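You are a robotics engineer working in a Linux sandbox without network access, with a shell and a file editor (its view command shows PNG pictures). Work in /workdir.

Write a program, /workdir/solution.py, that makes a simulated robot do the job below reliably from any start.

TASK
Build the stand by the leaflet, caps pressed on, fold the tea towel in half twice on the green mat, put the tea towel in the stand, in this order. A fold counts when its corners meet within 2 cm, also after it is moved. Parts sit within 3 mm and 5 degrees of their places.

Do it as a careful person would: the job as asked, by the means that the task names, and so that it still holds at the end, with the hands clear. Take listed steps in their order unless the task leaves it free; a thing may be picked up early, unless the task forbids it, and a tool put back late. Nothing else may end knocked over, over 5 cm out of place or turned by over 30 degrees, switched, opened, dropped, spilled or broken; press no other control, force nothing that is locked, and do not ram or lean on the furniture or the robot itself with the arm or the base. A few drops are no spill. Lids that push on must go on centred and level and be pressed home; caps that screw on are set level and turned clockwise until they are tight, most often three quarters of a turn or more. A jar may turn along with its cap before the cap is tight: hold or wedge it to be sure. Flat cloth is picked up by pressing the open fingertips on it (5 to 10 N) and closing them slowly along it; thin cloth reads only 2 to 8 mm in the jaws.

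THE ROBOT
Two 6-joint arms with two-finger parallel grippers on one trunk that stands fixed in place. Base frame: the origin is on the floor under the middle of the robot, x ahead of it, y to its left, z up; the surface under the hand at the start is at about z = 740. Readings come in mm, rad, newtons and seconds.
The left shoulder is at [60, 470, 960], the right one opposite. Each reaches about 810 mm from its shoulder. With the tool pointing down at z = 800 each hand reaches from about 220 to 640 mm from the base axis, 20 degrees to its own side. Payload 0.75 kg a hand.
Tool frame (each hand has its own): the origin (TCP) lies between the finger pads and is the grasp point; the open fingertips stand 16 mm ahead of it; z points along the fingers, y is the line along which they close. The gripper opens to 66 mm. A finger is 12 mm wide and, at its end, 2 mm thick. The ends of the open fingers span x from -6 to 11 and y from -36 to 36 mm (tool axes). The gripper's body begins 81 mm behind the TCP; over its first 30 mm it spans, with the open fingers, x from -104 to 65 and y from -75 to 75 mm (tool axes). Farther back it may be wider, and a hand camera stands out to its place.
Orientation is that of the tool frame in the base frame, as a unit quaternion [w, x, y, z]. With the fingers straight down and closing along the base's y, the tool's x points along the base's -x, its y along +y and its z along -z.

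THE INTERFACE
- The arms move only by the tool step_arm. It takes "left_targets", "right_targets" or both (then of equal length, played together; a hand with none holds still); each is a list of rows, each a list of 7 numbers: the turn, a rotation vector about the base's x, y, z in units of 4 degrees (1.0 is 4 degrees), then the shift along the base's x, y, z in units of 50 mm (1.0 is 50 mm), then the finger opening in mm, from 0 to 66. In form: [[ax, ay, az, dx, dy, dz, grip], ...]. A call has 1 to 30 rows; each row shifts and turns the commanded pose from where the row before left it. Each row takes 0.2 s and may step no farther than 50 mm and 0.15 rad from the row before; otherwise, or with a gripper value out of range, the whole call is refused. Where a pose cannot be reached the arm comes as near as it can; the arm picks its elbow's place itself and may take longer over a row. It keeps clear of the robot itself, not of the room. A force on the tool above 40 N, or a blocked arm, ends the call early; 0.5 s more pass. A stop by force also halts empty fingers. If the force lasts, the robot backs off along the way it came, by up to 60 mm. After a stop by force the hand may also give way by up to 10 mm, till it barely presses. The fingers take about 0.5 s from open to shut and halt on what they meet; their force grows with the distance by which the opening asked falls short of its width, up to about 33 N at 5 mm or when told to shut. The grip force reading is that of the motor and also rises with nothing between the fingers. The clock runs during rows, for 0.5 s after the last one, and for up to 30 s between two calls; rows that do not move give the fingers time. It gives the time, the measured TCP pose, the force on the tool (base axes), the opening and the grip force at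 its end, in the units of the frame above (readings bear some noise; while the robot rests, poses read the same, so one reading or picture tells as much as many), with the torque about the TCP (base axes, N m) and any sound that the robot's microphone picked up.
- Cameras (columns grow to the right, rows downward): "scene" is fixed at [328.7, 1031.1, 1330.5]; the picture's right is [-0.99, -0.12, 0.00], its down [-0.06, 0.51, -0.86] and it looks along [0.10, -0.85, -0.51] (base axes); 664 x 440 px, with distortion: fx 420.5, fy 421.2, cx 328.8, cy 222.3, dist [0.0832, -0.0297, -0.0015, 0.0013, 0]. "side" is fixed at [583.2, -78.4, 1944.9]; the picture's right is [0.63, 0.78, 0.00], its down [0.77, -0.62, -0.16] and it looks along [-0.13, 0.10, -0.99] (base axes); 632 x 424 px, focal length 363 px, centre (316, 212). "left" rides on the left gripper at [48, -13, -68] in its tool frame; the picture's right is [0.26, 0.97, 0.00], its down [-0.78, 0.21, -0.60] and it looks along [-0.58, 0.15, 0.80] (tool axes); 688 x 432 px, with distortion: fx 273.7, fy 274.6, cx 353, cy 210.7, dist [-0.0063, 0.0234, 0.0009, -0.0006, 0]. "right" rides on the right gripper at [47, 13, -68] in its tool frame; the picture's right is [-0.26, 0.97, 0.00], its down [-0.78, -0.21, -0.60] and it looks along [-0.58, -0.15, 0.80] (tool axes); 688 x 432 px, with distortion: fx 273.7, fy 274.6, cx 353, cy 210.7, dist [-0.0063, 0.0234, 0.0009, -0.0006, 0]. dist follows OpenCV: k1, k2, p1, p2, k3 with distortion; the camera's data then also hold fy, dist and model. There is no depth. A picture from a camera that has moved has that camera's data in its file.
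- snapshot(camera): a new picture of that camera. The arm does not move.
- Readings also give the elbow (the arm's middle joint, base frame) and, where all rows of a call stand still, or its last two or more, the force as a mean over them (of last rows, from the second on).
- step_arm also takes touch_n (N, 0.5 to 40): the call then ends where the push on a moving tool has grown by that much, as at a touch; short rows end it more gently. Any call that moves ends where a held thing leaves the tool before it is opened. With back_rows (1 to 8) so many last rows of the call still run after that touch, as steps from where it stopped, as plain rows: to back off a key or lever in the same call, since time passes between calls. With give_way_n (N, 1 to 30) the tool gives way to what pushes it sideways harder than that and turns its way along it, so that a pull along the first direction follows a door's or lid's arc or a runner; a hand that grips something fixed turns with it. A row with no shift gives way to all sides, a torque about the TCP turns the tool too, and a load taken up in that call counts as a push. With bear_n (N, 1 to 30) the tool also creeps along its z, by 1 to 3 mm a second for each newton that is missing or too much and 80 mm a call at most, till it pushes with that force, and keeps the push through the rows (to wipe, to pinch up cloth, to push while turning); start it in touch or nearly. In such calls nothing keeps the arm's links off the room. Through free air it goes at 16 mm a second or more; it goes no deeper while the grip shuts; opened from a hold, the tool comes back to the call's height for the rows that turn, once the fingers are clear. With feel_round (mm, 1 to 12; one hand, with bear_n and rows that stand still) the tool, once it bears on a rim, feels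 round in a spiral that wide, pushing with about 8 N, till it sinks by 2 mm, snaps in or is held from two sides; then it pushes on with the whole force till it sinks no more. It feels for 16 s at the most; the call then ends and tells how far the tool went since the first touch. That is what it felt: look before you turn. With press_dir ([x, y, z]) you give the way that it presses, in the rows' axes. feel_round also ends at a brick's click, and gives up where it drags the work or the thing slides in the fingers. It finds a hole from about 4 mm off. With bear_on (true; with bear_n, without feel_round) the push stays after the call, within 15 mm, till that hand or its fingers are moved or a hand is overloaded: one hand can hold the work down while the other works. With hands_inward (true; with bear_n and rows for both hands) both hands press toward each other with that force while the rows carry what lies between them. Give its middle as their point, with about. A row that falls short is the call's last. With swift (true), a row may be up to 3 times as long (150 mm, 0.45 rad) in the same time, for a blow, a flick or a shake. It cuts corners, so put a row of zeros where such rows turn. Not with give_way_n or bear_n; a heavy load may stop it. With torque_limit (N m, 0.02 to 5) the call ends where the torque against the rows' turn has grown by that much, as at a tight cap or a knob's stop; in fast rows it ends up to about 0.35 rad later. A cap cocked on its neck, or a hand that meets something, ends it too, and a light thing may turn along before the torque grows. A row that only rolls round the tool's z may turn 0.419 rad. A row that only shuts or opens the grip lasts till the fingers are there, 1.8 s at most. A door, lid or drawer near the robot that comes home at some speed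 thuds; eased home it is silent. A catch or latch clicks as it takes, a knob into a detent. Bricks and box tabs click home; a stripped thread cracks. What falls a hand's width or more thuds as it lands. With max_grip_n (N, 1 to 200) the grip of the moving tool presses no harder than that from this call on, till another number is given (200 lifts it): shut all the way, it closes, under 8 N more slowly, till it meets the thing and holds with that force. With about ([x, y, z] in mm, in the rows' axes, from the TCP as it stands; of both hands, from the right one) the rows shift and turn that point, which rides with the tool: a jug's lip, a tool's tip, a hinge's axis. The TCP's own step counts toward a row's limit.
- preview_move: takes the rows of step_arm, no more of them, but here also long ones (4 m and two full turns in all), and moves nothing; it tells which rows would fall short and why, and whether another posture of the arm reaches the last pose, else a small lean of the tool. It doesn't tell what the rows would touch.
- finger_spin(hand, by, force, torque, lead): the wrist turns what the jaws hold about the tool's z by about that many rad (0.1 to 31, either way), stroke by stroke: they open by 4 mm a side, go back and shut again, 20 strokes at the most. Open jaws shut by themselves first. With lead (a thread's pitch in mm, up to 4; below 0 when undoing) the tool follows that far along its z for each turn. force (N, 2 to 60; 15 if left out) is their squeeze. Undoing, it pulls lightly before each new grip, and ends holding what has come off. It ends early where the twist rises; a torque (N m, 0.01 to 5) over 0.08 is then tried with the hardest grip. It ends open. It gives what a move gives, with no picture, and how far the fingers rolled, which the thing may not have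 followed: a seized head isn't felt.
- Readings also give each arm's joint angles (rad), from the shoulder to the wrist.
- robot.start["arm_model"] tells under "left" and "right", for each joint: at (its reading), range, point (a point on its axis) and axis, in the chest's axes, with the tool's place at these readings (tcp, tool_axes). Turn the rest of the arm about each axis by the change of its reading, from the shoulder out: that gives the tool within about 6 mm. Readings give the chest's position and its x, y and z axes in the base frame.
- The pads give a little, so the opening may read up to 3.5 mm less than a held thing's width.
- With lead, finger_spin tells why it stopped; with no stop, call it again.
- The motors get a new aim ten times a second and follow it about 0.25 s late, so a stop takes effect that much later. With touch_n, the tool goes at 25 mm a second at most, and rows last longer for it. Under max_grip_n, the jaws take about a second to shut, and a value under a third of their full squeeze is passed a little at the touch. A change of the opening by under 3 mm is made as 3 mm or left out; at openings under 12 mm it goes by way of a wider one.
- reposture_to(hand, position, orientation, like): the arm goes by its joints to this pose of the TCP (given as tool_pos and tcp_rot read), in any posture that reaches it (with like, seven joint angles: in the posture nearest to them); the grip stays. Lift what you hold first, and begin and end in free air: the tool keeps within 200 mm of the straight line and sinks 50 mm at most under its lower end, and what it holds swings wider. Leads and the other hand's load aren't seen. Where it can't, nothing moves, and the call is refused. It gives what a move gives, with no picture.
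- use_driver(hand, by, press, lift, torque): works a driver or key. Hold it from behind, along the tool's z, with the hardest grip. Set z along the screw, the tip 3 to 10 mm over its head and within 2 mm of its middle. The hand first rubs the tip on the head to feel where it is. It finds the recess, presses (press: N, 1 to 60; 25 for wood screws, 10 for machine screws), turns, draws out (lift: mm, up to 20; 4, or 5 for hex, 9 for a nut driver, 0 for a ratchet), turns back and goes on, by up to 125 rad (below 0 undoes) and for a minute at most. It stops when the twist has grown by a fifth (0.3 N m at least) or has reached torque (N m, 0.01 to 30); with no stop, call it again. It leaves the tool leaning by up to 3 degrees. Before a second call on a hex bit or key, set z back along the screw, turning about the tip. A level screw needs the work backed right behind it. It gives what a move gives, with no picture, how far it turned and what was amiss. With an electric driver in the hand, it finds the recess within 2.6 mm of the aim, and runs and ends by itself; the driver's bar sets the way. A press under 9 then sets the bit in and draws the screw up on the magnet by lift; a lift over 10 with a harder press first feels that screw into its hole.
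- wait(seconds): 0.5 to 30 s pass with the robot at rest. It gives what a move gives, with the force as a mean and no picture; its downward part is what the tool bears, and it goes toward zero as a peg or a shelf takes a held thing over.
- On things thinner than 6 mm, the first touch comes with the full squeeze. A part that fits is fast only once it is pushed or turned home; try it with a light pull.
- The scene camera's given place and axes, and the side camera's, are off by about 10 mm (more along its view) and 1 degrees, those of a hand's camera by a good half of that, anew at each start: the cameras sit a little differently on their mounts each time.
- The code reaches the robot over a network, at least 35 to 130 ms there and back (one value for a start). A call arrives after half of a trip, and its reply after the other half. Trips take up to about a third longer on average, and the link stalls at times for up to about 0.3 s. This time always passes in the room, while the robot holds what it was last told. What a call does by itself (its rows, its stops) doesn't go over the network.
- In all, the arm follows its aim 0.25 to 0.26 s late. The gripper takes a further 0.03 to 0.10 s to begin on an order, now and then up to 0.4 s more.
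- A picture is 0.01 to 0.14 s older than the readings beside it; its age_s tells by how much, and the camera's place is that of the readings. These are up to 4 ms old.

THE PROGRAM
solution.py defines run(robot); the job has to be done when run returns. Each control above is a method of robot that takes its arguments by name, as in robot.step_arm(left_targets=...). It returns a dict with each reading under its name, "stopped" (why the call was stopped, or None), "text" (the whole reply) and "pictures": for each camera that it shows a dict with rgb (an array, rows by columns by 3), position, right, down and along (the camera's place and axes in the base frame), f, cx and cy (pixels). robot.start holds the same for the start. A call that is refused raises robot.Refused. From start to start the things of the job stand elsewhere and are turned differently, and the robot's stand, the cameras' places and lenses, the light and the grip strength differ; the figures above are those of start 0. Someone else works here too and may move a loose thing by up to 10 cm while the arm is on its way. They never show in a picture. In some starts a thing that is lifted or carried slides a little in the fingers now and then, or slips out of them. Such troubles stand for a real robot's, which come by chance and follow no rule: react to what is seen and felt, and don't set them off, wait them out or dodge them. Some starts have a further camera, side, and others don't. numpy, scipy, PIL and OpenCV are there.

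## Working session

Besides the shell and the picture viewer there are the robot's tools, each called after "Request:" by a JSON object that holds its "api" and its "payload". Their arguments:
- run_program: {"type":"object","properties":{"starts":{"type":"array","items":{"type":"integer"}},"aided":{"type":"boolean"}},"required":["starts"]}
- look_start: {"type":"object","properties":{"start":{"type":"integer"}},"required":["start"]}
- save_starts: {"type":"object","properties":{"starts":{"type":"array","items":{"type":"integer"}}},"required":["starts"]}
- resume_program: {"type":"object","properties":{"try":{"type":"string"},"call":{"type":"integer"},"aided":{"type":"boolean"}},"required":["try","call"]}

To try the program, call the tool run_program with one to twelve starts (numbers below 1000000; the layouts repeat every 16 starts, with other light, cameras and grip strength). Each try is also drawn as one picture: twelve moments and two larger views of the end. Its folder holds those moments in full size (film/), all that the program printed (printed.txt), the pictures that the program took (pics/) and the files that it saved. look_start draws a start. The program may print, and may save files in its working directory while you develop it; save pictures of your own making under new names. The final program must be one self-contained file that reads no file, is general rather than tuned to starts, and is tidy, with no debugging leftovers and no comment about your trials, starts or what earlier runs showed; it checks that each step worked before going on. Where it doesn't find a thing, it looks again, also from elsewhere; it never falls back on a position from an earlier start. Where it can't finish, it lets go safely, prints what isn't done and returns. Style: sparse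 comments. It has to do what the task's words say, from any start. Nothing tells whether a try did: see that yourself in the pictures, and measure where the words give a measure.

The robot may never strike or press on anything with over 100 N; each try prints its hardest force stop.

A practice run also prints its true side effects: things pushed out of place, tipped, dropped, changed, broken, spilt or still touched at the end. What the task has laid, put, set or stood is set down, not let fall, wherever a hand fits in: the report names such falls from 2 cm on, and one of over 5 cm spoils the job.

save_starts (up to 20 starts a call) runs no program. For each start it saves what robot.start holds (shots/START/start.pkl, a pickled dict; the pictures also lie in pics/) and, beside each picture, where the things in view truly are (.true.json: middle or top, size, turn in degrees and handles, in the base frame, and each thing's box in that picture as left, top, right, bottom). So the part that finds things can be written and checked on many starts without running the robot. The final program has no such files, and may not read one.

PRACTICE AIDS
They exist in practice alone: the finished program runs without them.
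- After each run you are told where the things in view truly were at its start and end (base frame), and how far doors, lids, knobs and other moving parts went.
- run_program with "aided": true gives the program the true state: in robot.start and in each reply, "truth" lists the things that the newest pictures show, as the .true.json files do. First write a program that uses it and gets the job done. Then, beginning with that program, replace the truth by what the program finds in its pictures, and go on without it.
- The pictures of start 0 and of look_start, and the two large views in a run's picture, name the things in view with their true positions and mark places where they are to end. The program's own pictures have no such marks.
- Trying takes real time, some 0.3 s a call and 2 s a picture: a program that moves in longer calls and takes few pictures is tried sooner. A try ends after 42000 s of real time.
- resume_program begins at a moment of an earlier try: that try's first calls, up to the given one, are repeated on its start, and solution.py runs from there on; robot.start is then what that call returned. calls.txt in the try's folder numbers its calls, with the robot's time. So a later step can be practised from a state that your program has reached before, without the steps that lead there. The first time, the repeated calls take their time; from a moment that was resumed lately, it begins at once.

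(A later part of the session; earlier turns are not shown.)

```bash
cd /workdir/dev && cat t103.py t104.py t106.py t108.py && python3 t103.py laid1,done,jogged,stowed,final 139 2>&1 | head -80
```

```text
# all stages for a run: RUNS ; prints per peek tag list
import re,sys,glob,numpy as np
tags=sys.argv[1].split(',')
for r in sys.argv[2:]:
  for d in sorted(glob.glob(f'/workdir/runs/{r}*')):
    L=open(d+'/log.txt').read().split('\n'); out=d.split('/')[-1][9:]; f=lambda v:''.join(f'{x:4.0f}' for x in v)
    A=[(i,np.radians(float(l.split(']')[1].split()[0]))) for i,l in enumerate(L) if re.match(r'(OPEN left|INSIDE|CLOSED) \[',l) and not (l.startswith('OPEN') and i<max([0]+[k for k,m in enumerate(L) if m.startswith('FAR [')]))]
    n=0
    for tag in tags:
        P=[(i,l) for i,l in enumerate(L) if re.match(rf'PEEK \d+ {tag} ',l)]
        if not P: out+=' |'; continue
        i,l=P[-1]; c=np.array(eval(l.split()[3]),float); n+=1
        if tag in('laid1','end'): out+=f" |L{f((c[3]-c[0])[:2])} R{f((c[2]-c[1])[:2])}"; continue
        a=min(A,key=lambda p:abs(p[0]-i))[1] if A else 0
        q=c[[0,3,2,1]]; w=max((np.linalg.norm(q[i]-q[j]),i+1,j+1) for i in range(4) for j in range(i)); q=(q-q[0])[1:]
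        s=q[:,0]*np.cos(a)+q[:,1]*np.sin(a); e=-q[:,0]*np.sin(a)+q[:,1]*np.cos(a)
        out+=f" |s{f(s)} e{f(e)} z{q[2,2]:2.0f} w{w[0]:2.0f}:{w[1]}{w[2]}"
    if n: print(out)
import re,sys,glob,numpy as np
for r in sys.argv[1:]:
  for d in sorted(glob.glob(f'/workdir/runs/{r}*')):
    L=open(d+'/log.txt').read().split('\n'); f=lambda v:''.join(f'{x:4.0f}' for x in v)
    def pk(tag,k=-1):
        P=[l for l in L if re.match(rf'PEEK \d+ {tag} ',l)]
        return np.array(eval(P[k].split()[3]),float) if P else None
    if pk('done') is None: continue
    a,b,lo,op,le,do=pk('end',0),pk('scooped'),pk('low'),pk('opened'),pk('left'),pk('done')
    sc=[l.replace('[',' ').split()[2] for l in L if l.startswith('SCOOP ')]
    far=[l for l in L if l.startswith('FAR [')][-1].replace('[',' ').replace(']',' ').split()
    print(d[14:17],d[-3:],'R',f((a[2]-a[1])[:2]),'| scoop L3',f((b[2]-a[2])[1:]),'L4',f((b[1]-a[1])[1:]),'| low',f((lo[2]-lo[0])[1:]),f((lo[1]-lo[0])[1:]),'| left',f((le[2]-le[0])[1:]),f((le[1]-le[0])[1:]),'| done',f((do[2]-do[0])[1:2]),f((do[1]-do[0])[1:2]),'L1 moved',f([le[0,1]-lo[0,1],do[0,1]-le[0,1]]),sc,far[1][:3],far[-1])
# collect cloth shots with truth into dev/cloth.pkl: RUNS
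from lib import *
import re
out=[]; TAGS=('open','near1','stowed','side')
for d in sorted(sum([glob.glob(f'/workdir/runs/{r}*') for r in sys.argv[1:]],[])):
    L=open(d+'/log.txt').read().split('\n')
    if not any(l.startswith('OPEN') for l in L): continue
    S={}; stand=None
    for e in raw_records(d):
        if e[0]=='shot' and e[2] in TAGS: S[e[1]]=e
        if e[0]=='stand': stand=e[2]
    far=max([0]+[k for k,m in enumerate(L) if m.startswith('FAR [')])
    for i,l in enumerate(L):
        m=re.match(r'   shot (\d+) \w+ (open|near1|stowed) ',l)
        if not m: continue
        e=S[int(m[1])]; pose=None
        if m[2]=='open' and L[i+1].startswith('OPEN'):
            q=L[i+1]; xy=[float(v) for v in q.split('[')[1].split(']')[0].split()]; ang=float(q.split(']')[1].split()[0])
            pose=frame([*xy,741 if e[3]=='left' else 753],rz(rad(ang)))
        if m[2]=='stowed':
            q=[x for x in L[i:] if x.startswith('INSIDE')][0]; xy=[float(v) for v in q.split('[')[1].split(']')[0].split()]; ang=float(q.split(']')[1].split()[0])
            pose=frame(at_height(apply(stand,[*xy,0]),753),rz(rad(ang)))
        tw=[np.array(t['own_corners']) for t in e[8] or [] if t['name']=='tea towel']
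        out.append(dict(run=d[14:17]+'_'+d[-3:],tag=m[2],rec=e[:8]+(None,),pose=pose,stand=stand,two=i<far,truth=tw[0] if tw else None))
pickle.dump(out,open('/tmp/cloth.pkl','wb')); print(len(out))
from lib import *
D=pickle.load(open('/tmp/cloth.pkl','rb'))
rows=[]
for o in D:
    if o['tag']=='open' and o['pose'] is not None:
        s=shot_of(o['rec']); T=o['pose']
        v=StandView([s],frame(),o['stand']) if T[2,3]>750 else ClothView([s],frame())
        end,short=v.ledge(T,1)
        c=o['truth'][[0,3] if o['two'] else [0,3,2,1]]; q=apply(inverse(T),c)[:,0]
        rows.append((q.max()-q[-1],short,end))
        if abs(rows[-1][0]-short)>6 or abs(end)>9: print(o['run'],o['rec'][1],o['rec'][3],o['two'],np.array(rows[-1]))
rows=np.array(rows)
for a,b in ((0,2),(2,5),(5,8),(8,12),(12,16),(16,25),(25,99)):
    m=(rows[:,0]>=a)&(rows[:,0]<b); print(a,b,m.sum(),np.percentile(rows[m,1],(0,10,50,90,100)))
A=Arm('right',start(0))
for p in ([314,-409,753],[332,-378,753],[290,-409,753]):
    for h in (90,110):
        print(p,h,[round(A.margin(tip_pose(np.array(p,float),rad(h),rad(k))),2) for k in (-10,0,10,20,35)],A.ik(tip_pose(np.array(p,float),rad(h))))
222 |L   2  -9 R   8   0 |s   3   6  -0 e -10   1 -17 z 9 w20:43 |s   3   4  -2 e -10   3  -1 z 9 w13:32 |s  -5  -1  -1 e -15  -5 -20 z10 w22:41 |s  -4   1   1 e -15  -4 -11 z 9 w15:21
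223 |L   1  -4 R  12   2 |s  -0   5  -2 e  -5  -1 -16 z 9 w18:41 |s  -0   5  -1 e  -4   1  -6 z 9 w11:41 |s  -5   0  -7 e  -5  -2 -16 z10 w21:41 |s  -5   1  -7 e  -5  -4  -8 z 9 w14:41
224 |L   6  -3 R  18   5 |s  11  17   8 e  -5  -4 -31 z 7 w32:41 |s   9  16  12 e  -3   1  -7 z 7 w16:31 |s   1  -0  -6 e -13 -13 -31 z 9 w33:41 |s   4   1  -2 e  -5  -3 -10 z 8 w13:41
225 |L   2  -5 R   6   4 |s   2  10   5 e  -5  -8 -23 z 8 w25:41 |s   1   9   4 e  -1   6   1 z 7 w12:31 |s  -8  -1  -4 e -14  -7 -16 z 8 w19:41 |
226 |L   6  -6 R   6   1 |s   6  10   6 e  -0   1 -18 z 9 w21:41 |s   6  10   5 e   1   3  -2 z10 w11:41 |s  -0   3  -1 e  -6  -4 -22 z 9 w24:41 |s  -1   1  -1 e  -4  -1  -8 z13 w15:41
227 |L  -1  -5 R  12   1 |s   0   4  -5 e  -4   8 -11 z10 w22:43 |s  -1   2  -7 e  -4  12   8 z 7 w16:32 |s  -5  20  16 e -16   6  -5 z 7 w33:32 |s  -5  20  15 e -15   5   4 z 3 w32:32
228 |L   0  -8 R   9  -1 |s   1   5  -3 e  -4  14  -8 z11 w23:43 |s   1   6  -6 e  -4  20  18 z 8 w25:32 |s  -7  16   3 e -11  13  10 z10 w34:32 |s  -8  15   3 e  -9  15  14 z 7 w33:32
229 |L   8  -6 R  11   0 |s   8  18  10 e  -6  -9 -23 z10 w27:41 |s   7  20  11 e  -7  -5  -3 z 6 w21:31 |s  -3   3  -8 e -10 -15 -25 z12 w29:41 |s  -3   3  -7 e  -6  -8  -7 z11 w15:41
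231 |L -36   6 R   2   7 |s -36 -11 -11 e   4   6 -12 z15 w36:21 |s -37 -11 -11 e   3   6  -2 z10 w37:21 |s -48 -23 -23 e  -5  -5 -11 z11 w48:21 |s -48 -23 -23 e  -5  -5 -11 z11 w48:21
232 |L   7  -6 R   7   2 |s   7  10   8 e  -4  12 -10 z11 w22:43 |s   7  10   6 e  -4  21  16 z 9 w25:32 |s   2  13  11 e  -8  15   2 z 8 w26:32 |
233 |L  -1  -4 R   9   3 |s  -1   7  -2 e  -5  -6 -20 z 8 w22:41 |s  -1   7  -3 e  -2  -1  -5 z 7 w11:43 |s   8  24  35 e  -9  14   3 z 5 w35:41 |s   1  27  31 e -11   1  -9 z 3 w32:41
```

```bash
cd /workdir/dev && python3 t103.py done,jogged,stowed,tidy 133 134 135 138 2>&1 | head -60; python3 t104.py 135 138 139
```

```text
176 |s   1   3 -15 e  -4   4  -3 z10 w19:43 |s  -1   1 -12 e  -3   5   1 z11 w16:41 |s  -6  -5 -11 e  -8  -0 -15 z11 w22:41 |s  -6  -5 -11 e  -8  -0 -15 z11 w22:41
177 |s  -4  -1 -14 e  -2  -7 -13 z10 w22:41 |s  -3  -0 -10 e  -0  -5  -6 z10 w15:41 |s   5   7  14 e -14 -13 -23 z10 w29:41 |s  -7  -5  -8 e -12 -13 -25 z10 w28:41
178 |s  -1   4  -8 e  -6  -8 -15 z 9 w19:41 |s   1   4  -4 e  -4  -6  -8 z 9 w13:41 |s -11  -7 -10 e  -9  -7 -19 z 9 w23:41 |s -11  -8 -10 e -10  -8 -19 z 9 w23:41
179 |s  -8  -4 -18 e  -6  -2 -18 z10 w27:41 |s  -6  -3 -12 e  -5   1  -6 z12 w18:41 |s  -3  -3  -5 e -14  -6 -25 z12 w28:41 |s  -3  -3  -5 e -14  -6 -25 z12 w28:41
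180 |s   3   6  -6 e   2   6 -10 z 9 w21:43 |s   1   5  -5 e   5   5  -4 z13 w17:43 |s  -2  -5 -13 e  -4 -10 -26 z12 w31:41 |s  -3  -5 -12 e  -4  -9 -25 z12 w31:41
182 |s  -4  10   3 e   1  11  16 z 2 w17:32 |s  -4  10   3 e   1  11  16 z 2 w17:32 |s  -1   4  -5 e -15   8   6 z 1 w23:32 |s  -3   3  -3 e -14   9   7 z 2 w23:32
185 |s   1   1 -24 e   2   1 -14 z 9 w30:42 |s   0   0 -12 e   6   6   2 z10 w16:42 |s  -4  -5 -13 e  -3  -9 -28 z11 w32:41 |s  -4  -6 -14 e  -4 -10 -27 z11 w32:41
190 |s  -5   4 -12 e  -5   7   3 z 8 w17:43 |s  -5   4  -9 e  -4  10  11 z 8 w16:42 |s  -1  -5  -4 e -18  -2 -15 z 7 w18:21 |s  -2  -5  -5 e -18  -2 -15 z 8 w18:21
191 |s   2   5 -13 e  -0   0  -8 z10 w21:43 |s   2   5 -10 e   2   2  -1 z11 w17:43 |s  -3  -4  -6 e  -4  -2 -23 z11 w26:41 |s  -4  -4 -22 e   1   3  -8 z11 w26:41
192 |s   0 -12 -18 e  -3  -1 -17 z 9 w26:41 |s  -1 -10 -19 e  -2   4  -2 z12 w23:41 |s  -7 -10 -16 e -15  -3 -13 z13 w24:41 |s  -7  -9 -14 e -14  -3  -8 z11 w19:41
193 |s   3   0  -5 e  -7  -9 -25 z 8 w26:41 |s  -2  -1  -7 e   4  10   2 z12 w14:41 |s -11  -9 -11 e -12  -5 -17 z14 w24:41 |s -11  -8 -10 e -11  -4 -12 z15 w22:41
194 |s   4 -10 -16 e  -3   1 -16 z17 w29:42 |s   3 -11 -17 e  -2   1  -8 z17 w26:42 |s  -2 -13 -15 e  -6  -4 -19 z18 w31:41 |s  -3 -11 -17 e  -6  -2 -14 z17 w27:41
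196 |s  -1  -5  -9 e  -6  -1 -25 z10 w29:41 |s  -2 -11 -18 e  -4   7  -4 z 9 w20:41 |s  -8  -6 -11 e -12  -0 -15 z 9 w21:41 |s  -7  -4 -10 e -13  -1  -5 z10 w15:41
195 |s   3   8  -6 e  -8  -5 -17 z 7 w19:41 |s   3   8  -6 e  -5  -0  -4 z10 w16:43 |s  -7  -3  -9 e -14  -9 -23 z11 w27:41 |s  -5  -2  -6 e  -9  -4  -7 z10 w14:41
197 |s   5   8   0 e  -4  -9 -23 z10 w25:41 |s   4   9  -1 e   1  -1  -7 z12 w14:42 |s  -4  -0  -4 e -11 -14 -29 z16 w33:41 |s  -1   2  -1 e  -7  -8 -15 z13 w20:41
198 |s   6  13  10 e  -7  -9 -33 z10 w36:41 |s  11  17  19 e   1  -0 -20 z16 w32:41 |s   1   1  -1 e -12 -14 -36 z15 w39:41 |s  -6  -6  -6 e  -9  -9 -32 z18 w37:41
199 |s   7  31   4 e  -4 -28 -29 z10 w41:31 |s   6  31   6 e  -3 -18 -25 z 9 w36:31 |s   0  17 -11 e  -5 -28 -33 z10 w36:41 |s  -3  17 -12 e  -2 -19 -24 z 5 w30:43
207 |s  -1   1  -5 e -10  -2 -18 z10 w21:41 |s  -2   0  -6 e  -7   1  -2 z11 w13:41 |s  -5  -3 -10 e -13  -9 -24 z12 w28:41 |s  -5  -2  -9 e  -9  -2  -4 z12 w16:41
210 |s  10  13   1 e  -2  -5 -11 z 6 w15:31 |s  10  14   1 e   1  -1  -5 z 5 w15:31 |s   2   8  -3 e  -5  -4 -11 z 6 w13:43 |s   1   7  -5 e  -3  -2  -5 z 5 w12:43
208 |s   4 -18   0 e  -5  18 -20 z 6 w42:43 |s   2 -21  -1 e  -1  47  36 z 0 w53:32 |s   0  -5   5 e -18  29  10 z 8 w47:32 |s   0 -10   1 e -17  32  29 z 4 w50:32
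209 |s   4  12   6 e  -8  -7 -21 z 9 w24:41 |s   4  12   7 e  -5  -2  -7 z 9 w13:41 |s  -5   3   1 e -15  -9 -20 z 9 w22:41 |s  -5   2   2 e -14  -5 -12 z 7 w15:21
211 |s   1   3  -5 e  -9  -0 -15 z 8 w18:41 |s   1   2  -6 e  -8   1  -5 z 7 w10:41 |s  -2 -11  -9 e -18 -16 -32 z 9 w34:41 |s  -3 -11  -8 e -15 -10 -13 z 9 w18:41
212 |s  12  19  14 e  -7  -1 -26 z 9 w31:41 |s  12  19  16 e  -6   3  -5 z 6 w20:31 |s   0  -0  -4 e -11  -6 -26 z 8 w28:41 |s   2   0  -1 e  -8  -2  -9 z11 w14:41
213 |s   6  16   7 e  -6  -8 -21 z 9 w24:41 |s   5  15   7 e  -3   1  -2 z 7 w15:31 |s  -6   6   4 e -12  -5 -17 z 9 w20:41 |s  -7   6   5 e -10   0  -6 z 8 w17:32
214 |s   3   5   4 e  -9   1 -20 z 8 w22:41 |s   4   5   4 e  -7   2  -6 z10 w12:41 |s  -3   1   3 e -17  -9 -28 z 8 w29:41 |s  -2  -2   1 e -12  -4 -10 z10 w14:41
217 |s   1   4  -2 e  -6  -5 -19 z11 w22:41 |s   2   5  -2 e  -2  -0  -7 z10 w12:41 |s  -8  -3  -7 e  -8  -6 -18 z11 w23:41 |s  -8  -5  -8 e  -9  -5  -9 z11 w16:41
218 |s   3  10   6 e  -7  -5 -23 z10 w26:41 |s   4  11   5 e  -5  -2  -8 z 9 w13:41 |s   2   6   4 e -11  -8 -26 z10 w28:41 |s   3   6   4 e  -4  -1  -8 z10 w14:41
220 |s  -0   2 -12 e  -2   3  -1 z18 w22:41 |s  -0   2 -12 e  -2   3  -1 z18 w22:41 |s  -7  -2 -20 e  -6  -1 -11 z17 w28:41 |s  -8   0 -21 e  -6  -0  -2 z10 w23:41
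221 |s   2   8  -5 e  -9   3 -13 z 8 w21:43 |s   2   9  -4 e  -8   5   6 z 8 w16:42 |s  -5  11  11 e -18  -1 -12 z 6 w23:32 |s  -6  11  11 e -17   1  -2 z 4 w24:32
135 195 R   11   3 | scoop L3   19   3 L4   23   2 | low  -82  19  -80  11 | left  -65  21  -74  23 | done   -5  -17 L1 moved   -1   0 ['2.9'] 275 2.9
135 197 R   12   4 | scoop L3   24  16 L4   25  10 | low  -73  10  -78   7 | left   -9   9  -30  23 | done   -8  -23 L1 moved    0   0 ['3.9'] 271 3.7
135 198 R    5   0 | scoop L3   23   7 L4   23   1 | low  -84  18  -82   9 | left   -9   9  -44  26 | done   -8  -32 L1 moved    0   2 ['3.6'] 283 3.6
135 199 R   -6   1 | scoop L3   11   8 L4   21   4 | low  -55  43  -83   7 | left  -26   2  -34  24 | done  -26  -29 L1 moved    0   1 ['3.1'] 274 3.1
135 207 R    9   0 | scoop L3   23   1 L4   23   0 | low  -79  17  -76   8 | left   -3  16  -25  20 | done   -2  -18 L1 moved    0   1 ['3.4'] 279 3.4
135 210 R   12   9 | scoop L3   18  29 L4   26  18 | low  -81  41  -87  32 | left  -66  25  -79  14 | done   -5  -11 L1 moved    2   1 ['4.3'] 267 4.3
138 208 R   13   3 | scoop L3   39  42 L4   29   3 | low  -27  39  -79  12 | left  -27  25  -81  11 | done   17  -20 L1 moved    0   2 ['2.2', '4.3'] 286 4.3
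138 209 R    9   4 | scoop L3   17  10 L4   22   1 | low  -77  20  -79   9 | left  -10  19  -27  24 | done   -7  -21 L1 moved    0   0 ['3.5'] 281 3.5
138 211 R    8   1 | scoop L3   25   1 L4   25   0 | low  -77  10  -76   6 | left  -73   9  -82   7 | done    0  -15 L1 moved   -3   0 ['3.'] 283 3.0
138 212 R    5  -3 | scoop L3   15  -2 L4   19   0 | low  -83   8  -77   7 | left    0   5  -36  23 | done    0  -25 L1 moved   -4   0 ['3.4'] 285 3.4
138 213 R   12   3 | scoop L3   23  18 L4   25  11 | low  -79  33  -78  15 | left   -7   6  -26  22 | done   -7  -21 L1 moved    0   0 ['3.6'] 275 3.6
138 214 R    6  -1 | scoop L3   18  -1 L4   21   3 | low  -83   8  -79  11 | left    2   7  -29  20 | done    1  -20 L1 moved   -6   2 ['3.1'] 287 3.1
138 217 R   11   0 | scoop L3   22   8 L4   28   5 | low  -78  26  -76  17 | left   -7  15  -31  25 | done   -5  -19 L1 moved    0   1 ['4.6'] 277 4.2
138 218 R    9   0 | scoop L3   23   6 L4   25   0 | low  -83  16  -79  11 | left   -4  11  -25  20 | done   -5  -23 L1 moved    0   0 ['3.1'] 282 3.1
138 220 R   12  12 | scoop L3    5   8 L4   20   1 | low  -97  20  -91   4 | left  -55  22  -75  13 | done    3   -2 L1 moved    1  -4 ['5.5'] 273 3.6
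138 221 R   10   2 | scoop L3   18  -1 L4   25   0 | low  -80  10  -75   9 | left  -71  12  -76  12 | done    3  -13 L1 moved    1  -1 ['3.1'] 282 3.1
139 222 R    8   0 | scoop L3   21   1 L4   22   1 | low  -76  13  -76   9 | left    0  12  -27  19 | done    1  -17 L1 moved   -7   1 ['3.8'] 286 3.8
139 223 R   12   2 | scoop L3   19   1 L4   23   0 | low  -79  20  -77  10 | left   -1   6  -22  21 | done   -1  -16 L1 moved    0   0 ['3.5'] 283 3.5
139 224 R   18   5 | scoop L3   14   0 L4   25   1 | low  -81  13  -78   8 | left   -1   4  -41  24 | done   -3  -30 L1 moved   -2   1 ['3.6'] 285 3.6
139 225 R    6   4 | scoop L3   16   0 L4   21   4 | low  -78  11  -81  10 | left  -12  22  -25  18 | done   -7  -23 L1 moved    0   1 ['3.'] 285 3.0
139 226 R    6   1 | scoop L3   22   0 L4   24   1 | low  -73  10  -76   7 | left    1   4  -24  22 | done    1  -18 L1 moved    0   0 ['3.3'] 282 3.3
139 227 R   12   1 | scoop L3   20   5 L4   23   0 | low  -85  18  -75   7 | left  -80   7  -75  11 | done    8  -11 L1 moved    1   1 ['3.2'] 285 2.9
139 228 R    9  -1 | scoop L3   25   4 L4   23   0 | low  -69  13  -69   7 | left  -76   7  -74   7 | done   14   -8 L1 moved    0   0 ['3.'] 286 3.0
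139 229 R   11   0 | scoop L3   30  16 L4   24  13 | low  -79  28  -79  18 | left   -9   8  -28  22 | done   -9  -23 L1 moved    0   1 ['3.8'] 278 3.5
139 231 R    2   7 | scoop L3   24  41 L4   12   0 | low  -76  51  -92   6 | left  -67  17 -102   7 | done    6  -12 L1 moved    0   0 ['4.7'] 268 4.3
139 232 R    7   2 | scoop L3   19  -1 L4   22   0 | low  -72  11  -73   7 | left  -77   6  -79   7 | done   13   -9 L1 moved   -3   1 ['3.1'] 286 3.1
139 233 R    9   3 | scoop L3   20   9 L4   24   0 | low  -79  24  -74   6 | left  -61  20  -72  20 | done   -6  -20 L1 moved    0   0 ['3.1'] 284 3.1
```

```bash
cd /workdir/dev && for s in 222 223 227 228 229; do echo == $s; grep -E "^(OPEN|JOG|FAR \[|END left)" ../runs/139_start$s/log.txt | cut -c1-130; done
```

```text
== 222
END left [300.   106.69 741.  ] [438.99 111.72 741.  ] 139.08 -267.93 0.85
OPEN left [437.44 112.04] 2.07 0.9 -2.0 short 9.5
JOG [-2.34 -3.64  0.91] 0.0 10.0
OPEN left [437.5  114.57] 2.07 0.88 -3.0 short 5.5
END left [300.11 111.27 741.  ] [438.45 115.34 741.  ] 138.39 -268.32 0.83
FAR [286.67  -8.72   0.  ] 2.15 3.8
OPEN left [441.94 112.  ] 1.68 0.93 -1.0 short 18.5
JOG [-2.03 -4.13  0.94] 0.0 8.6
OPEN left [440.21 113.33] 1.68 0.92 -3.0 short 1.5
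OPEN right [ 321.69 -319.16] 102.0 0.9 -2.0 short 16.5
JOG [2.28 1.84 3.55] 0.0 7.3
OPEN right [ 310.3  -321.95] 102.0 0.9 -4.0 short 8.5
JOG [0.62 1.22 2.94] 0.0 7.6
OPEN right [ 304.11 -321.78] 102.0 0.85 -4.0 short 4.5
OPEN right [ 326.14 -330.  ] 104.0 0.88 -3.0 short 7.5
JOG [ 0.05 -1.    2.53] 0.0 7.6
OPEN right [ 325.24 -329.46] 104.0 0.85 -4.0 short 6.5
== 223
END left [320.63 124.38 741.  ] [456.13 130.78 741.  ] 135.65 -267.3 0.85
OPEN left [454.7 130.1] 2.7 0.89 -2.0 short 7.5
JOG [-1.03 -3.11  0.98] 0.0 10.0
OPEN left [452.62 133.37] 2.7 0.9 -3.0 short 2.5
END left [314.89 125.61 741.  ] [453.38 133.95 741.  ] 138.74 -266.56 0.79
FAR [283.97  -5.91   0.  ] 4.41 3.5
OPEN left [456.53 133.64] 3.44 0.89 -1.0 short 14.5
JOG [-2.63 -1.41  1.37] 0.0 10.2
OPEN left [456.7  137.17] 3.44 0.92 -1.0 short 5.5
OPEN right [ 455.49 -273.73] 62.0 0.81 -1.0 short 17.5
JOG [-0.03 -1.1   1.49] 0.0 10.8
OPEN right [ 448.88 -270.15] 62.0 0.78 -1.0 short 4.5
OPEN right [ 441.94 -273.65] 66.0 0.79 -1.0 short 5.5
JOG [-2.62 -6.38  1.82] 0.0 8.0
OPEN right [ 441.66 -273.02] 66.0 0.84 -1.0 short 6.5
== 227
END left [302.22 146.6  741.  ] [443.68 146.07 741.  ] 141.46 89.78 0.87
OPEN left [441.07 147.37] -0.22 0.93 -2.0 short 9.5
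JOG [-0.87 -2.58  0.94] 0.0 9.7
OPEN left [440.35 149.84] -0.22 0.92 -2.0 short 2.5
END left [301.71 151.28 741.  ] [441.23 150.59 741.  ] 139.52 89.72 0.88
FAR [285.56  -8.52   0.  ] 1.98 2.9
OPEN left [450.61 167.29] -0.28 0.93 -1.0 short 19.5
JOG [-2.3  -4.89  1.07] 0.0 10.4
OPEN left [451.15 173.79] -0.28 0.89 0.0 short 11.5
JOG [-1.88 -4.65  0.67] 0.0 9.0
OPEN left [450.67 173.27] -0.28 0.91 0.0 short 5.5
OPEN right [ 316.47 -244.89] 86.0 0.8 -2.0 short 12.5
JOG [ 3.07 -0.27  2.03] 0.0 8.6
OPEN right [ 311.96 -244.58] 86.0 0.86 -2.0 short 1.5
OPEN right [ 310.88 -248.27] 88.0 0.84 -2.0 short 6.5
JOG [-0.39 -5.59  1.42] 0.0 8.3
OPEN right [ 310.57 -242.75] 88.0 0.59 -1.0 short 7.5
== 228
END left [308.9  146.01 741.  ] [447.85 146.07 741.  ] 138.95 -269.98 0.88
OPEN left [448.37 145.58] 0.02 0.93 -1.0 short 10.5
JOG [-1.37 -2.13  0.55] 0.0 10.5
OPEN left [445.72 150.02] 0.02 0.91 -2.0 short 2.5
END left [307.12 150.69 741.  ] [445.64 150.54 741.  ] 138.53 89.94 0.87
FAR [286.54  -3.57   0.  ] 2.76 3.0
OPEN left [456.9  167.02] -0.06 0.96 -1.0 short 22.5
JOG [-3.12 -4.34  0.71] 0.0 10.2
OPEN left [456.91 172.54] -0.06 0.91 3.0 short 9.5
JOG [ 0.56 -0.2   0.37] 0.0 9.6
OPEN left [455.43 176.08] -0.06 0.91 1.0 short 4.5
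OPEN right [ 347.64 -244.73] 84.0 0.82 1.0 short 6.5
JOG [ 0.74 -1.28  0.8 ] 0.0 7.8
OPEN right [ 339.08 -245.73] 84.0 0.83 -2.0 short 0.5
OPEN right [ 339.07 -245.09] 86.0 0.82 -1.0 short 0.5
JOG [-2.37 -7.83  0.58] 0.0 6.3
OPEN right [ 337.46 -247.54] 86.0 0.85 0.0 short 2.5
== 229
END left [318.17 -22.31 741.  ] [455.41 -18.55 741.  ] 137.3 -268.43 0.75
OPEN left [454.97 -19.1 ] 1.57 0.77 -2.0 short 6.5
JOG [-1.17 -2.4  -0.06] 17.5 11.3
OPEN left [457.25 -18.35] 1.57 0.75 -2.0 short 6.5
END left [319.35 -20.8  741.  ] [459.29 -18.71 741.  ] 139.95 -269.14 0.75
FAR [278.8  -18.57   0.  ] 2.75 3.5
OPEN left [470.01 -28.2 ] 0.86 0.74 9.0 short 21.5
JOG [-4.34 -4.32  1.25] 27.5 9.6
OPEN left [467.68 -16.43] 0.86 0.82 6.0 short 10.5
JOG [-2.99 -3.85  0.13] 12.5 9.9
OPEN left [466.87 -13.89] 0.86 0.85 3.0 short 4.5
OPEN right [ 424.87 -414.5 ] 82.0 0.81 -2.0 short 23.5
JOG [1.02 0.55 2.55] 0.0 8.4
OPEN right [ 418.52 -411.76] 82.0 0.81 -2.0 short 4.5
OPEN right [ 416.92 -413.58] 82.0 0.81 -4.0 short 5.5
JOG [-1.35 -5.28  1.91] 0.0 11.0
OPEN right [ 415.36 -416.58] 82.0 0.85 -3.0 short 4.5
```

```bash
cd /workdir/dev && cat t102.py && python3 t102.py 139_start222:left 139_start228:left
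```

```text
# last 'open' shot per arm, in towel axes (s up, e left): RUN_startS:arm ...
from lib import *
import re
ims=[];lab=[]
for a in sys.argv[1:]:
    r,h=a.split(':')
    s=[s for s in shots(r,'open') if s.arm.name==h][-1]
    l=[l for l in open(rundir(r)+'/log.txt') if l.startswith('OPEN '+h)][-1]
    xy=[float(v) for v in l.split('[')[1].split(']')[0].split()]; ang=float(l.split(']')[1].split()[0])
    T=frame([*xy,(741 if h=='left' else 753)+3],rz(rad(ang)))
    x,y=np.meshgrid(np.arange(25,-85,-0.33),np.arange(25,-85,-0.33),indexing='ij')
    im=lookup(s.rgb,s.project(apply(T,np.stack([x,y,0*x],-1))),cv2.INTER_CUBIC).copy()
    c=towel_of(s)
    if c is not None:
        for k,col in zip((0,3,2,1),((0,0,255),(0,255,255),(0,255,0),(255,0,255))):
            p=apply(inverse(T),s.on_plane(s.project(c[k:k+1]),T[2,3]).reshape(3))
            dots(im,[(25-p[1])/0.33,(25-p[0])/0.33],col,2)
    ims.append(im); lab.append(a[9:])
grid(ims,cols=4,labels=lab)
```

View /workdir/view/a.png

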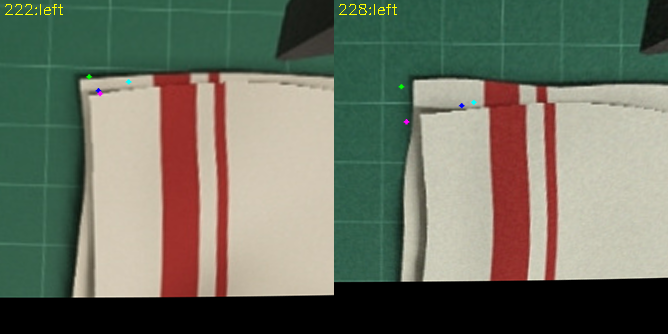

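```bash
cd /workdir/dev && ls -la /tmp/cloth.pkl; cat > t110.py <<'E'
# rectified stowed views: RUN_start ...
from lib import *
D=pickle.load(open('/tmp/cloth.pkl','rb'))
ims=[];lab=[]
for a in sys.argv[1:]:
    O=[o for o in D if o['run']==a and o['tag']=='stowed']
    for o in O[2:4]:
        s=shot_of(o['rec']); T=raised(o['pose'],5)
        x,y=np.meshgrid(np.arange(105,-105,-0.5),np.arange(130,-30,-0.5),indexing='ij')
        im=lookup(s.rgb,s.project(apply(T,np.stack([x,y,0*x],-1))),cv2.INTER_CUBIC).copy()
        ims.append(im); lab.append(a+':'+str(o['rec'][1]))
grid(ims,cols=4,labels=lab)
E
python3 t110.py 139_227 139_228 139_233 138_220
```

```text
-rw-r--r-- 1 agent agent 52320713 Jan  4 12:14 /tmp/cloth.pkl
```

View /workdir/view/a.png

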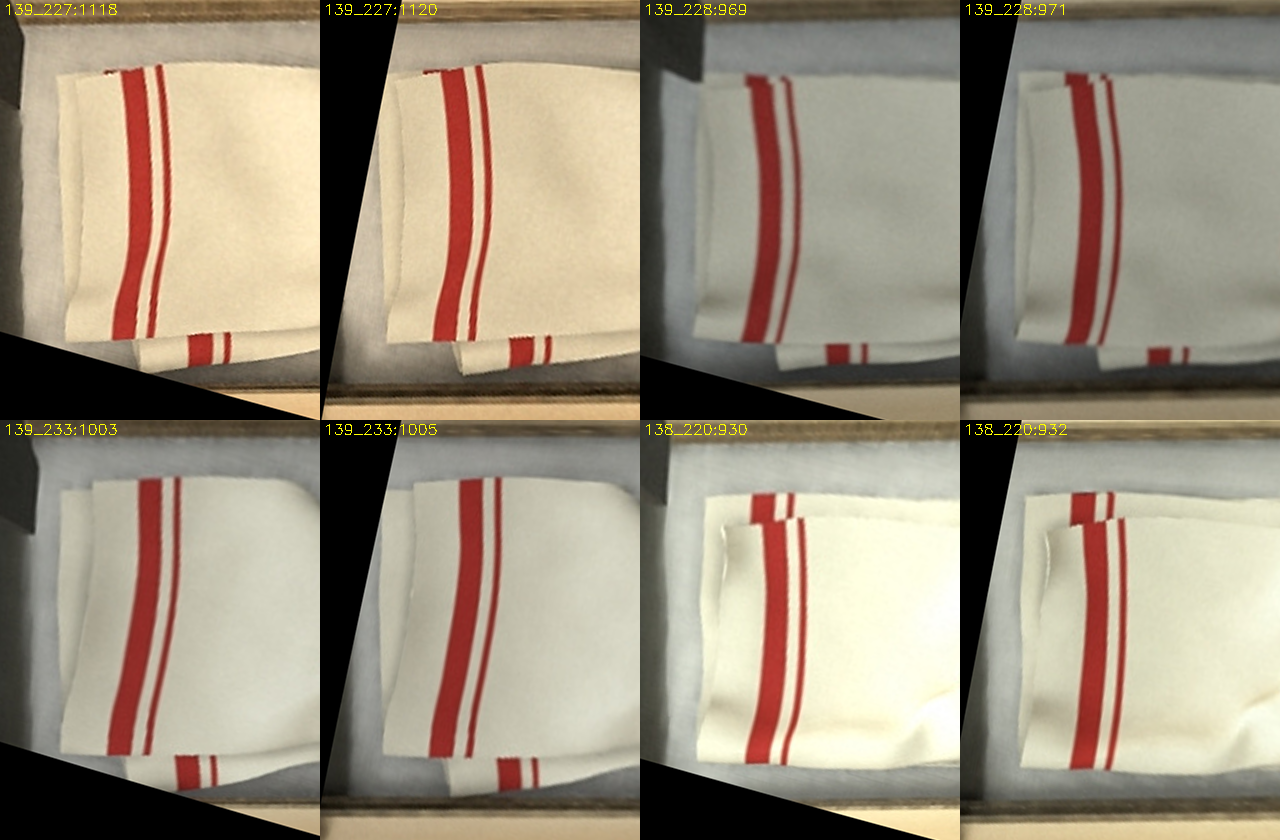

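```bash
cd /workdir/dev && cat > t111.py <<'E'
# whole folded towel before / after the stow: RUN_startS ...
from lib import *
import re
ims=[];lab=[]
for r in sys.argv[1:]:
    d=rundir(r); L=open(d+'/log.txt').read().split('\n'); stand=None; S={'folded':[],'stowed':[]}
    for e in raw_records(d):
        if e[0]=='shot' and e[2] in S and len(S[e[2]])<2: S[e[2]].append(e)
        if e[0]=='stand': stand=e[2]
    for tag,key in (('folded','FOLDED'),('stowed','INSIDE')):
        q=[x for x in L if x.startswith(key)][0]; xy=[float(v) for v in q.split('[')[1].split(']')[0].split()][:2]; ang=float(q.split(']')[1].split()[0])
        T=frame(at_height(apply(stand,[*xy,0]),758) if tag=='stowed' else [*xy,746],rz(rad(ang)))
        x,y=np.meshgrid(np.arange(100,-100,-0.8),np.arange(130,-130,-0.8),indexing='ij'); im=0
        for e in S[tag]:
            s=shot_of(e); k=lookup(s.rgb*s.clear[...,None],s.project(apply(T,np.stack([x,y,0*x],-1))),cv2.INTER_LINEAR)
            im=k if im is 0 else np.where(cv2.erode(im.max(2),np.ones((5,5)))[...,None]>0,im,k)
        ims.append(im.copy()); lab.append(r[9:]+' '+tag)
grid(ims,cols=4,labels=lab)
E
python3 t111.py 139_start227 139_start228 139_start232 139_start233 138_start221 139_start222 139_start223 139_start226 2>/dev/null
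```

```text
(no output)
```

View /workdir/view/a.png

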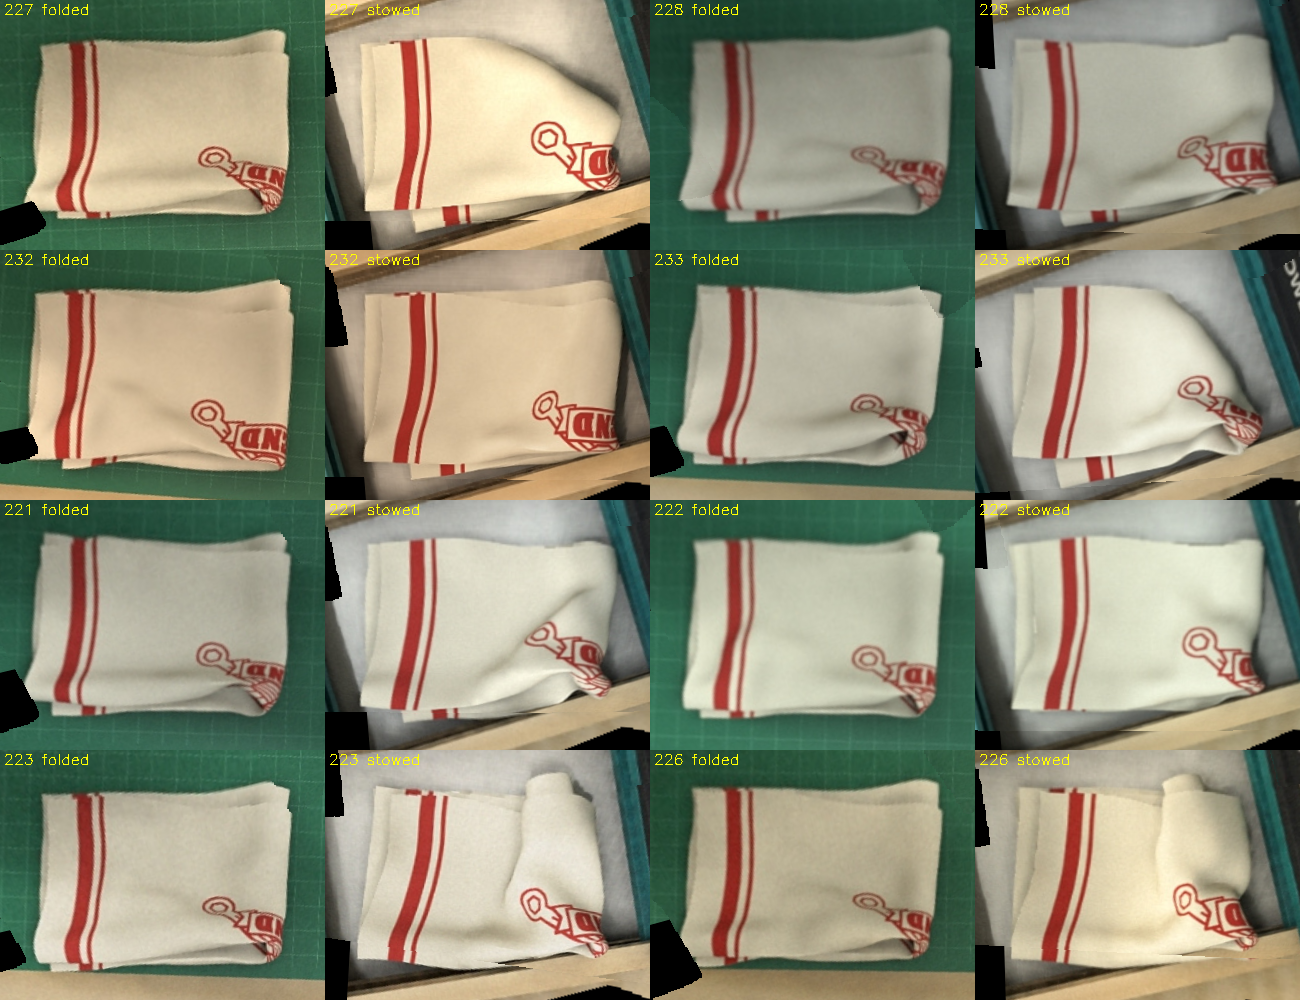

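```bash
cd /workdir/dev && cat > t112.py <<'E'
# stowed towel in the stand frame: which(0 first,-1 last) RUNS
from lib import *
import re
ims=[];lab=[]; w=int(sys.argv[1])
for d in sorted(sum([glob.glob(f'/workdir/runs/{r}*') for r in sys.argv[2:]],[])):
    if 'INSIDE' not in open(d+'/log.txt').read(): continue
    stand=None; S=[]
    for e in raw_records(d):
        if e[0]=='shot' and e[2]=='stowed': S.append(e)
        if e[0]=='stand': stand=e[2]
    T=raised(stand,6); S=S[:2] if w==0 else S[-2:]
    x,y=np.meshgrid(np.arange(150,-150,-1.25),np.arange(125,-125,-1.25),indexing='ij'); im=None
    for e in S:
        s=shot_of(e); k=lookup(s.rgb*s.clear[...,None],s.project(apply(T,np.stack([x,y,0*x],-1))),cv2.INTER_LINEAR)
        im=k if im is None else np.where(cv2.erode(im.max(2),np.ones((5,5)))[...,None]>0,im,k)
    ims.append(im.copy()); lab.append(d[14:17]+'_'+d.split('start')[1])
grid(ims,cols=7,labels=lab)
E
python3 t112.py 0 133 134 135 138 139; grep -n "stops" /workdir/runs/133_start176/solution.py 2>/dev/null | head -3; ls /workdir/runs/133_start176 | head -30
```

```text
1116:        """Where along the y of a corner the pile ends, and how far its top layer, told by the red band, stops short of that."""
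1733:         stops=((-15, 110, 90, 0), (-28, 20, 90, 0.18), (-24, -76, 85, 0.5), (28, -100, 66, 0.8), (72, -90, 48, 1), (88, -72, 36, 1)))  #dev
1877:        def both(*stops):
calls.txt
film
film.png
log.pkl
log.txt
pics
printed.txt
solution.py
state_1032.pkl
state_1070.pkl
state_152.pkl
state_214.pkl
state_322.pkl
state_368.pkl
state_40.pkl
state_413.pkl
state_459.pkl
state_538.pkl
state_581.pkl
state_627.pkl
state_698.pkl
state_759.pkl
state_827.pkl
state_87.pkl
state_918.pkl
state_956.pkl
state_983.pkl
```

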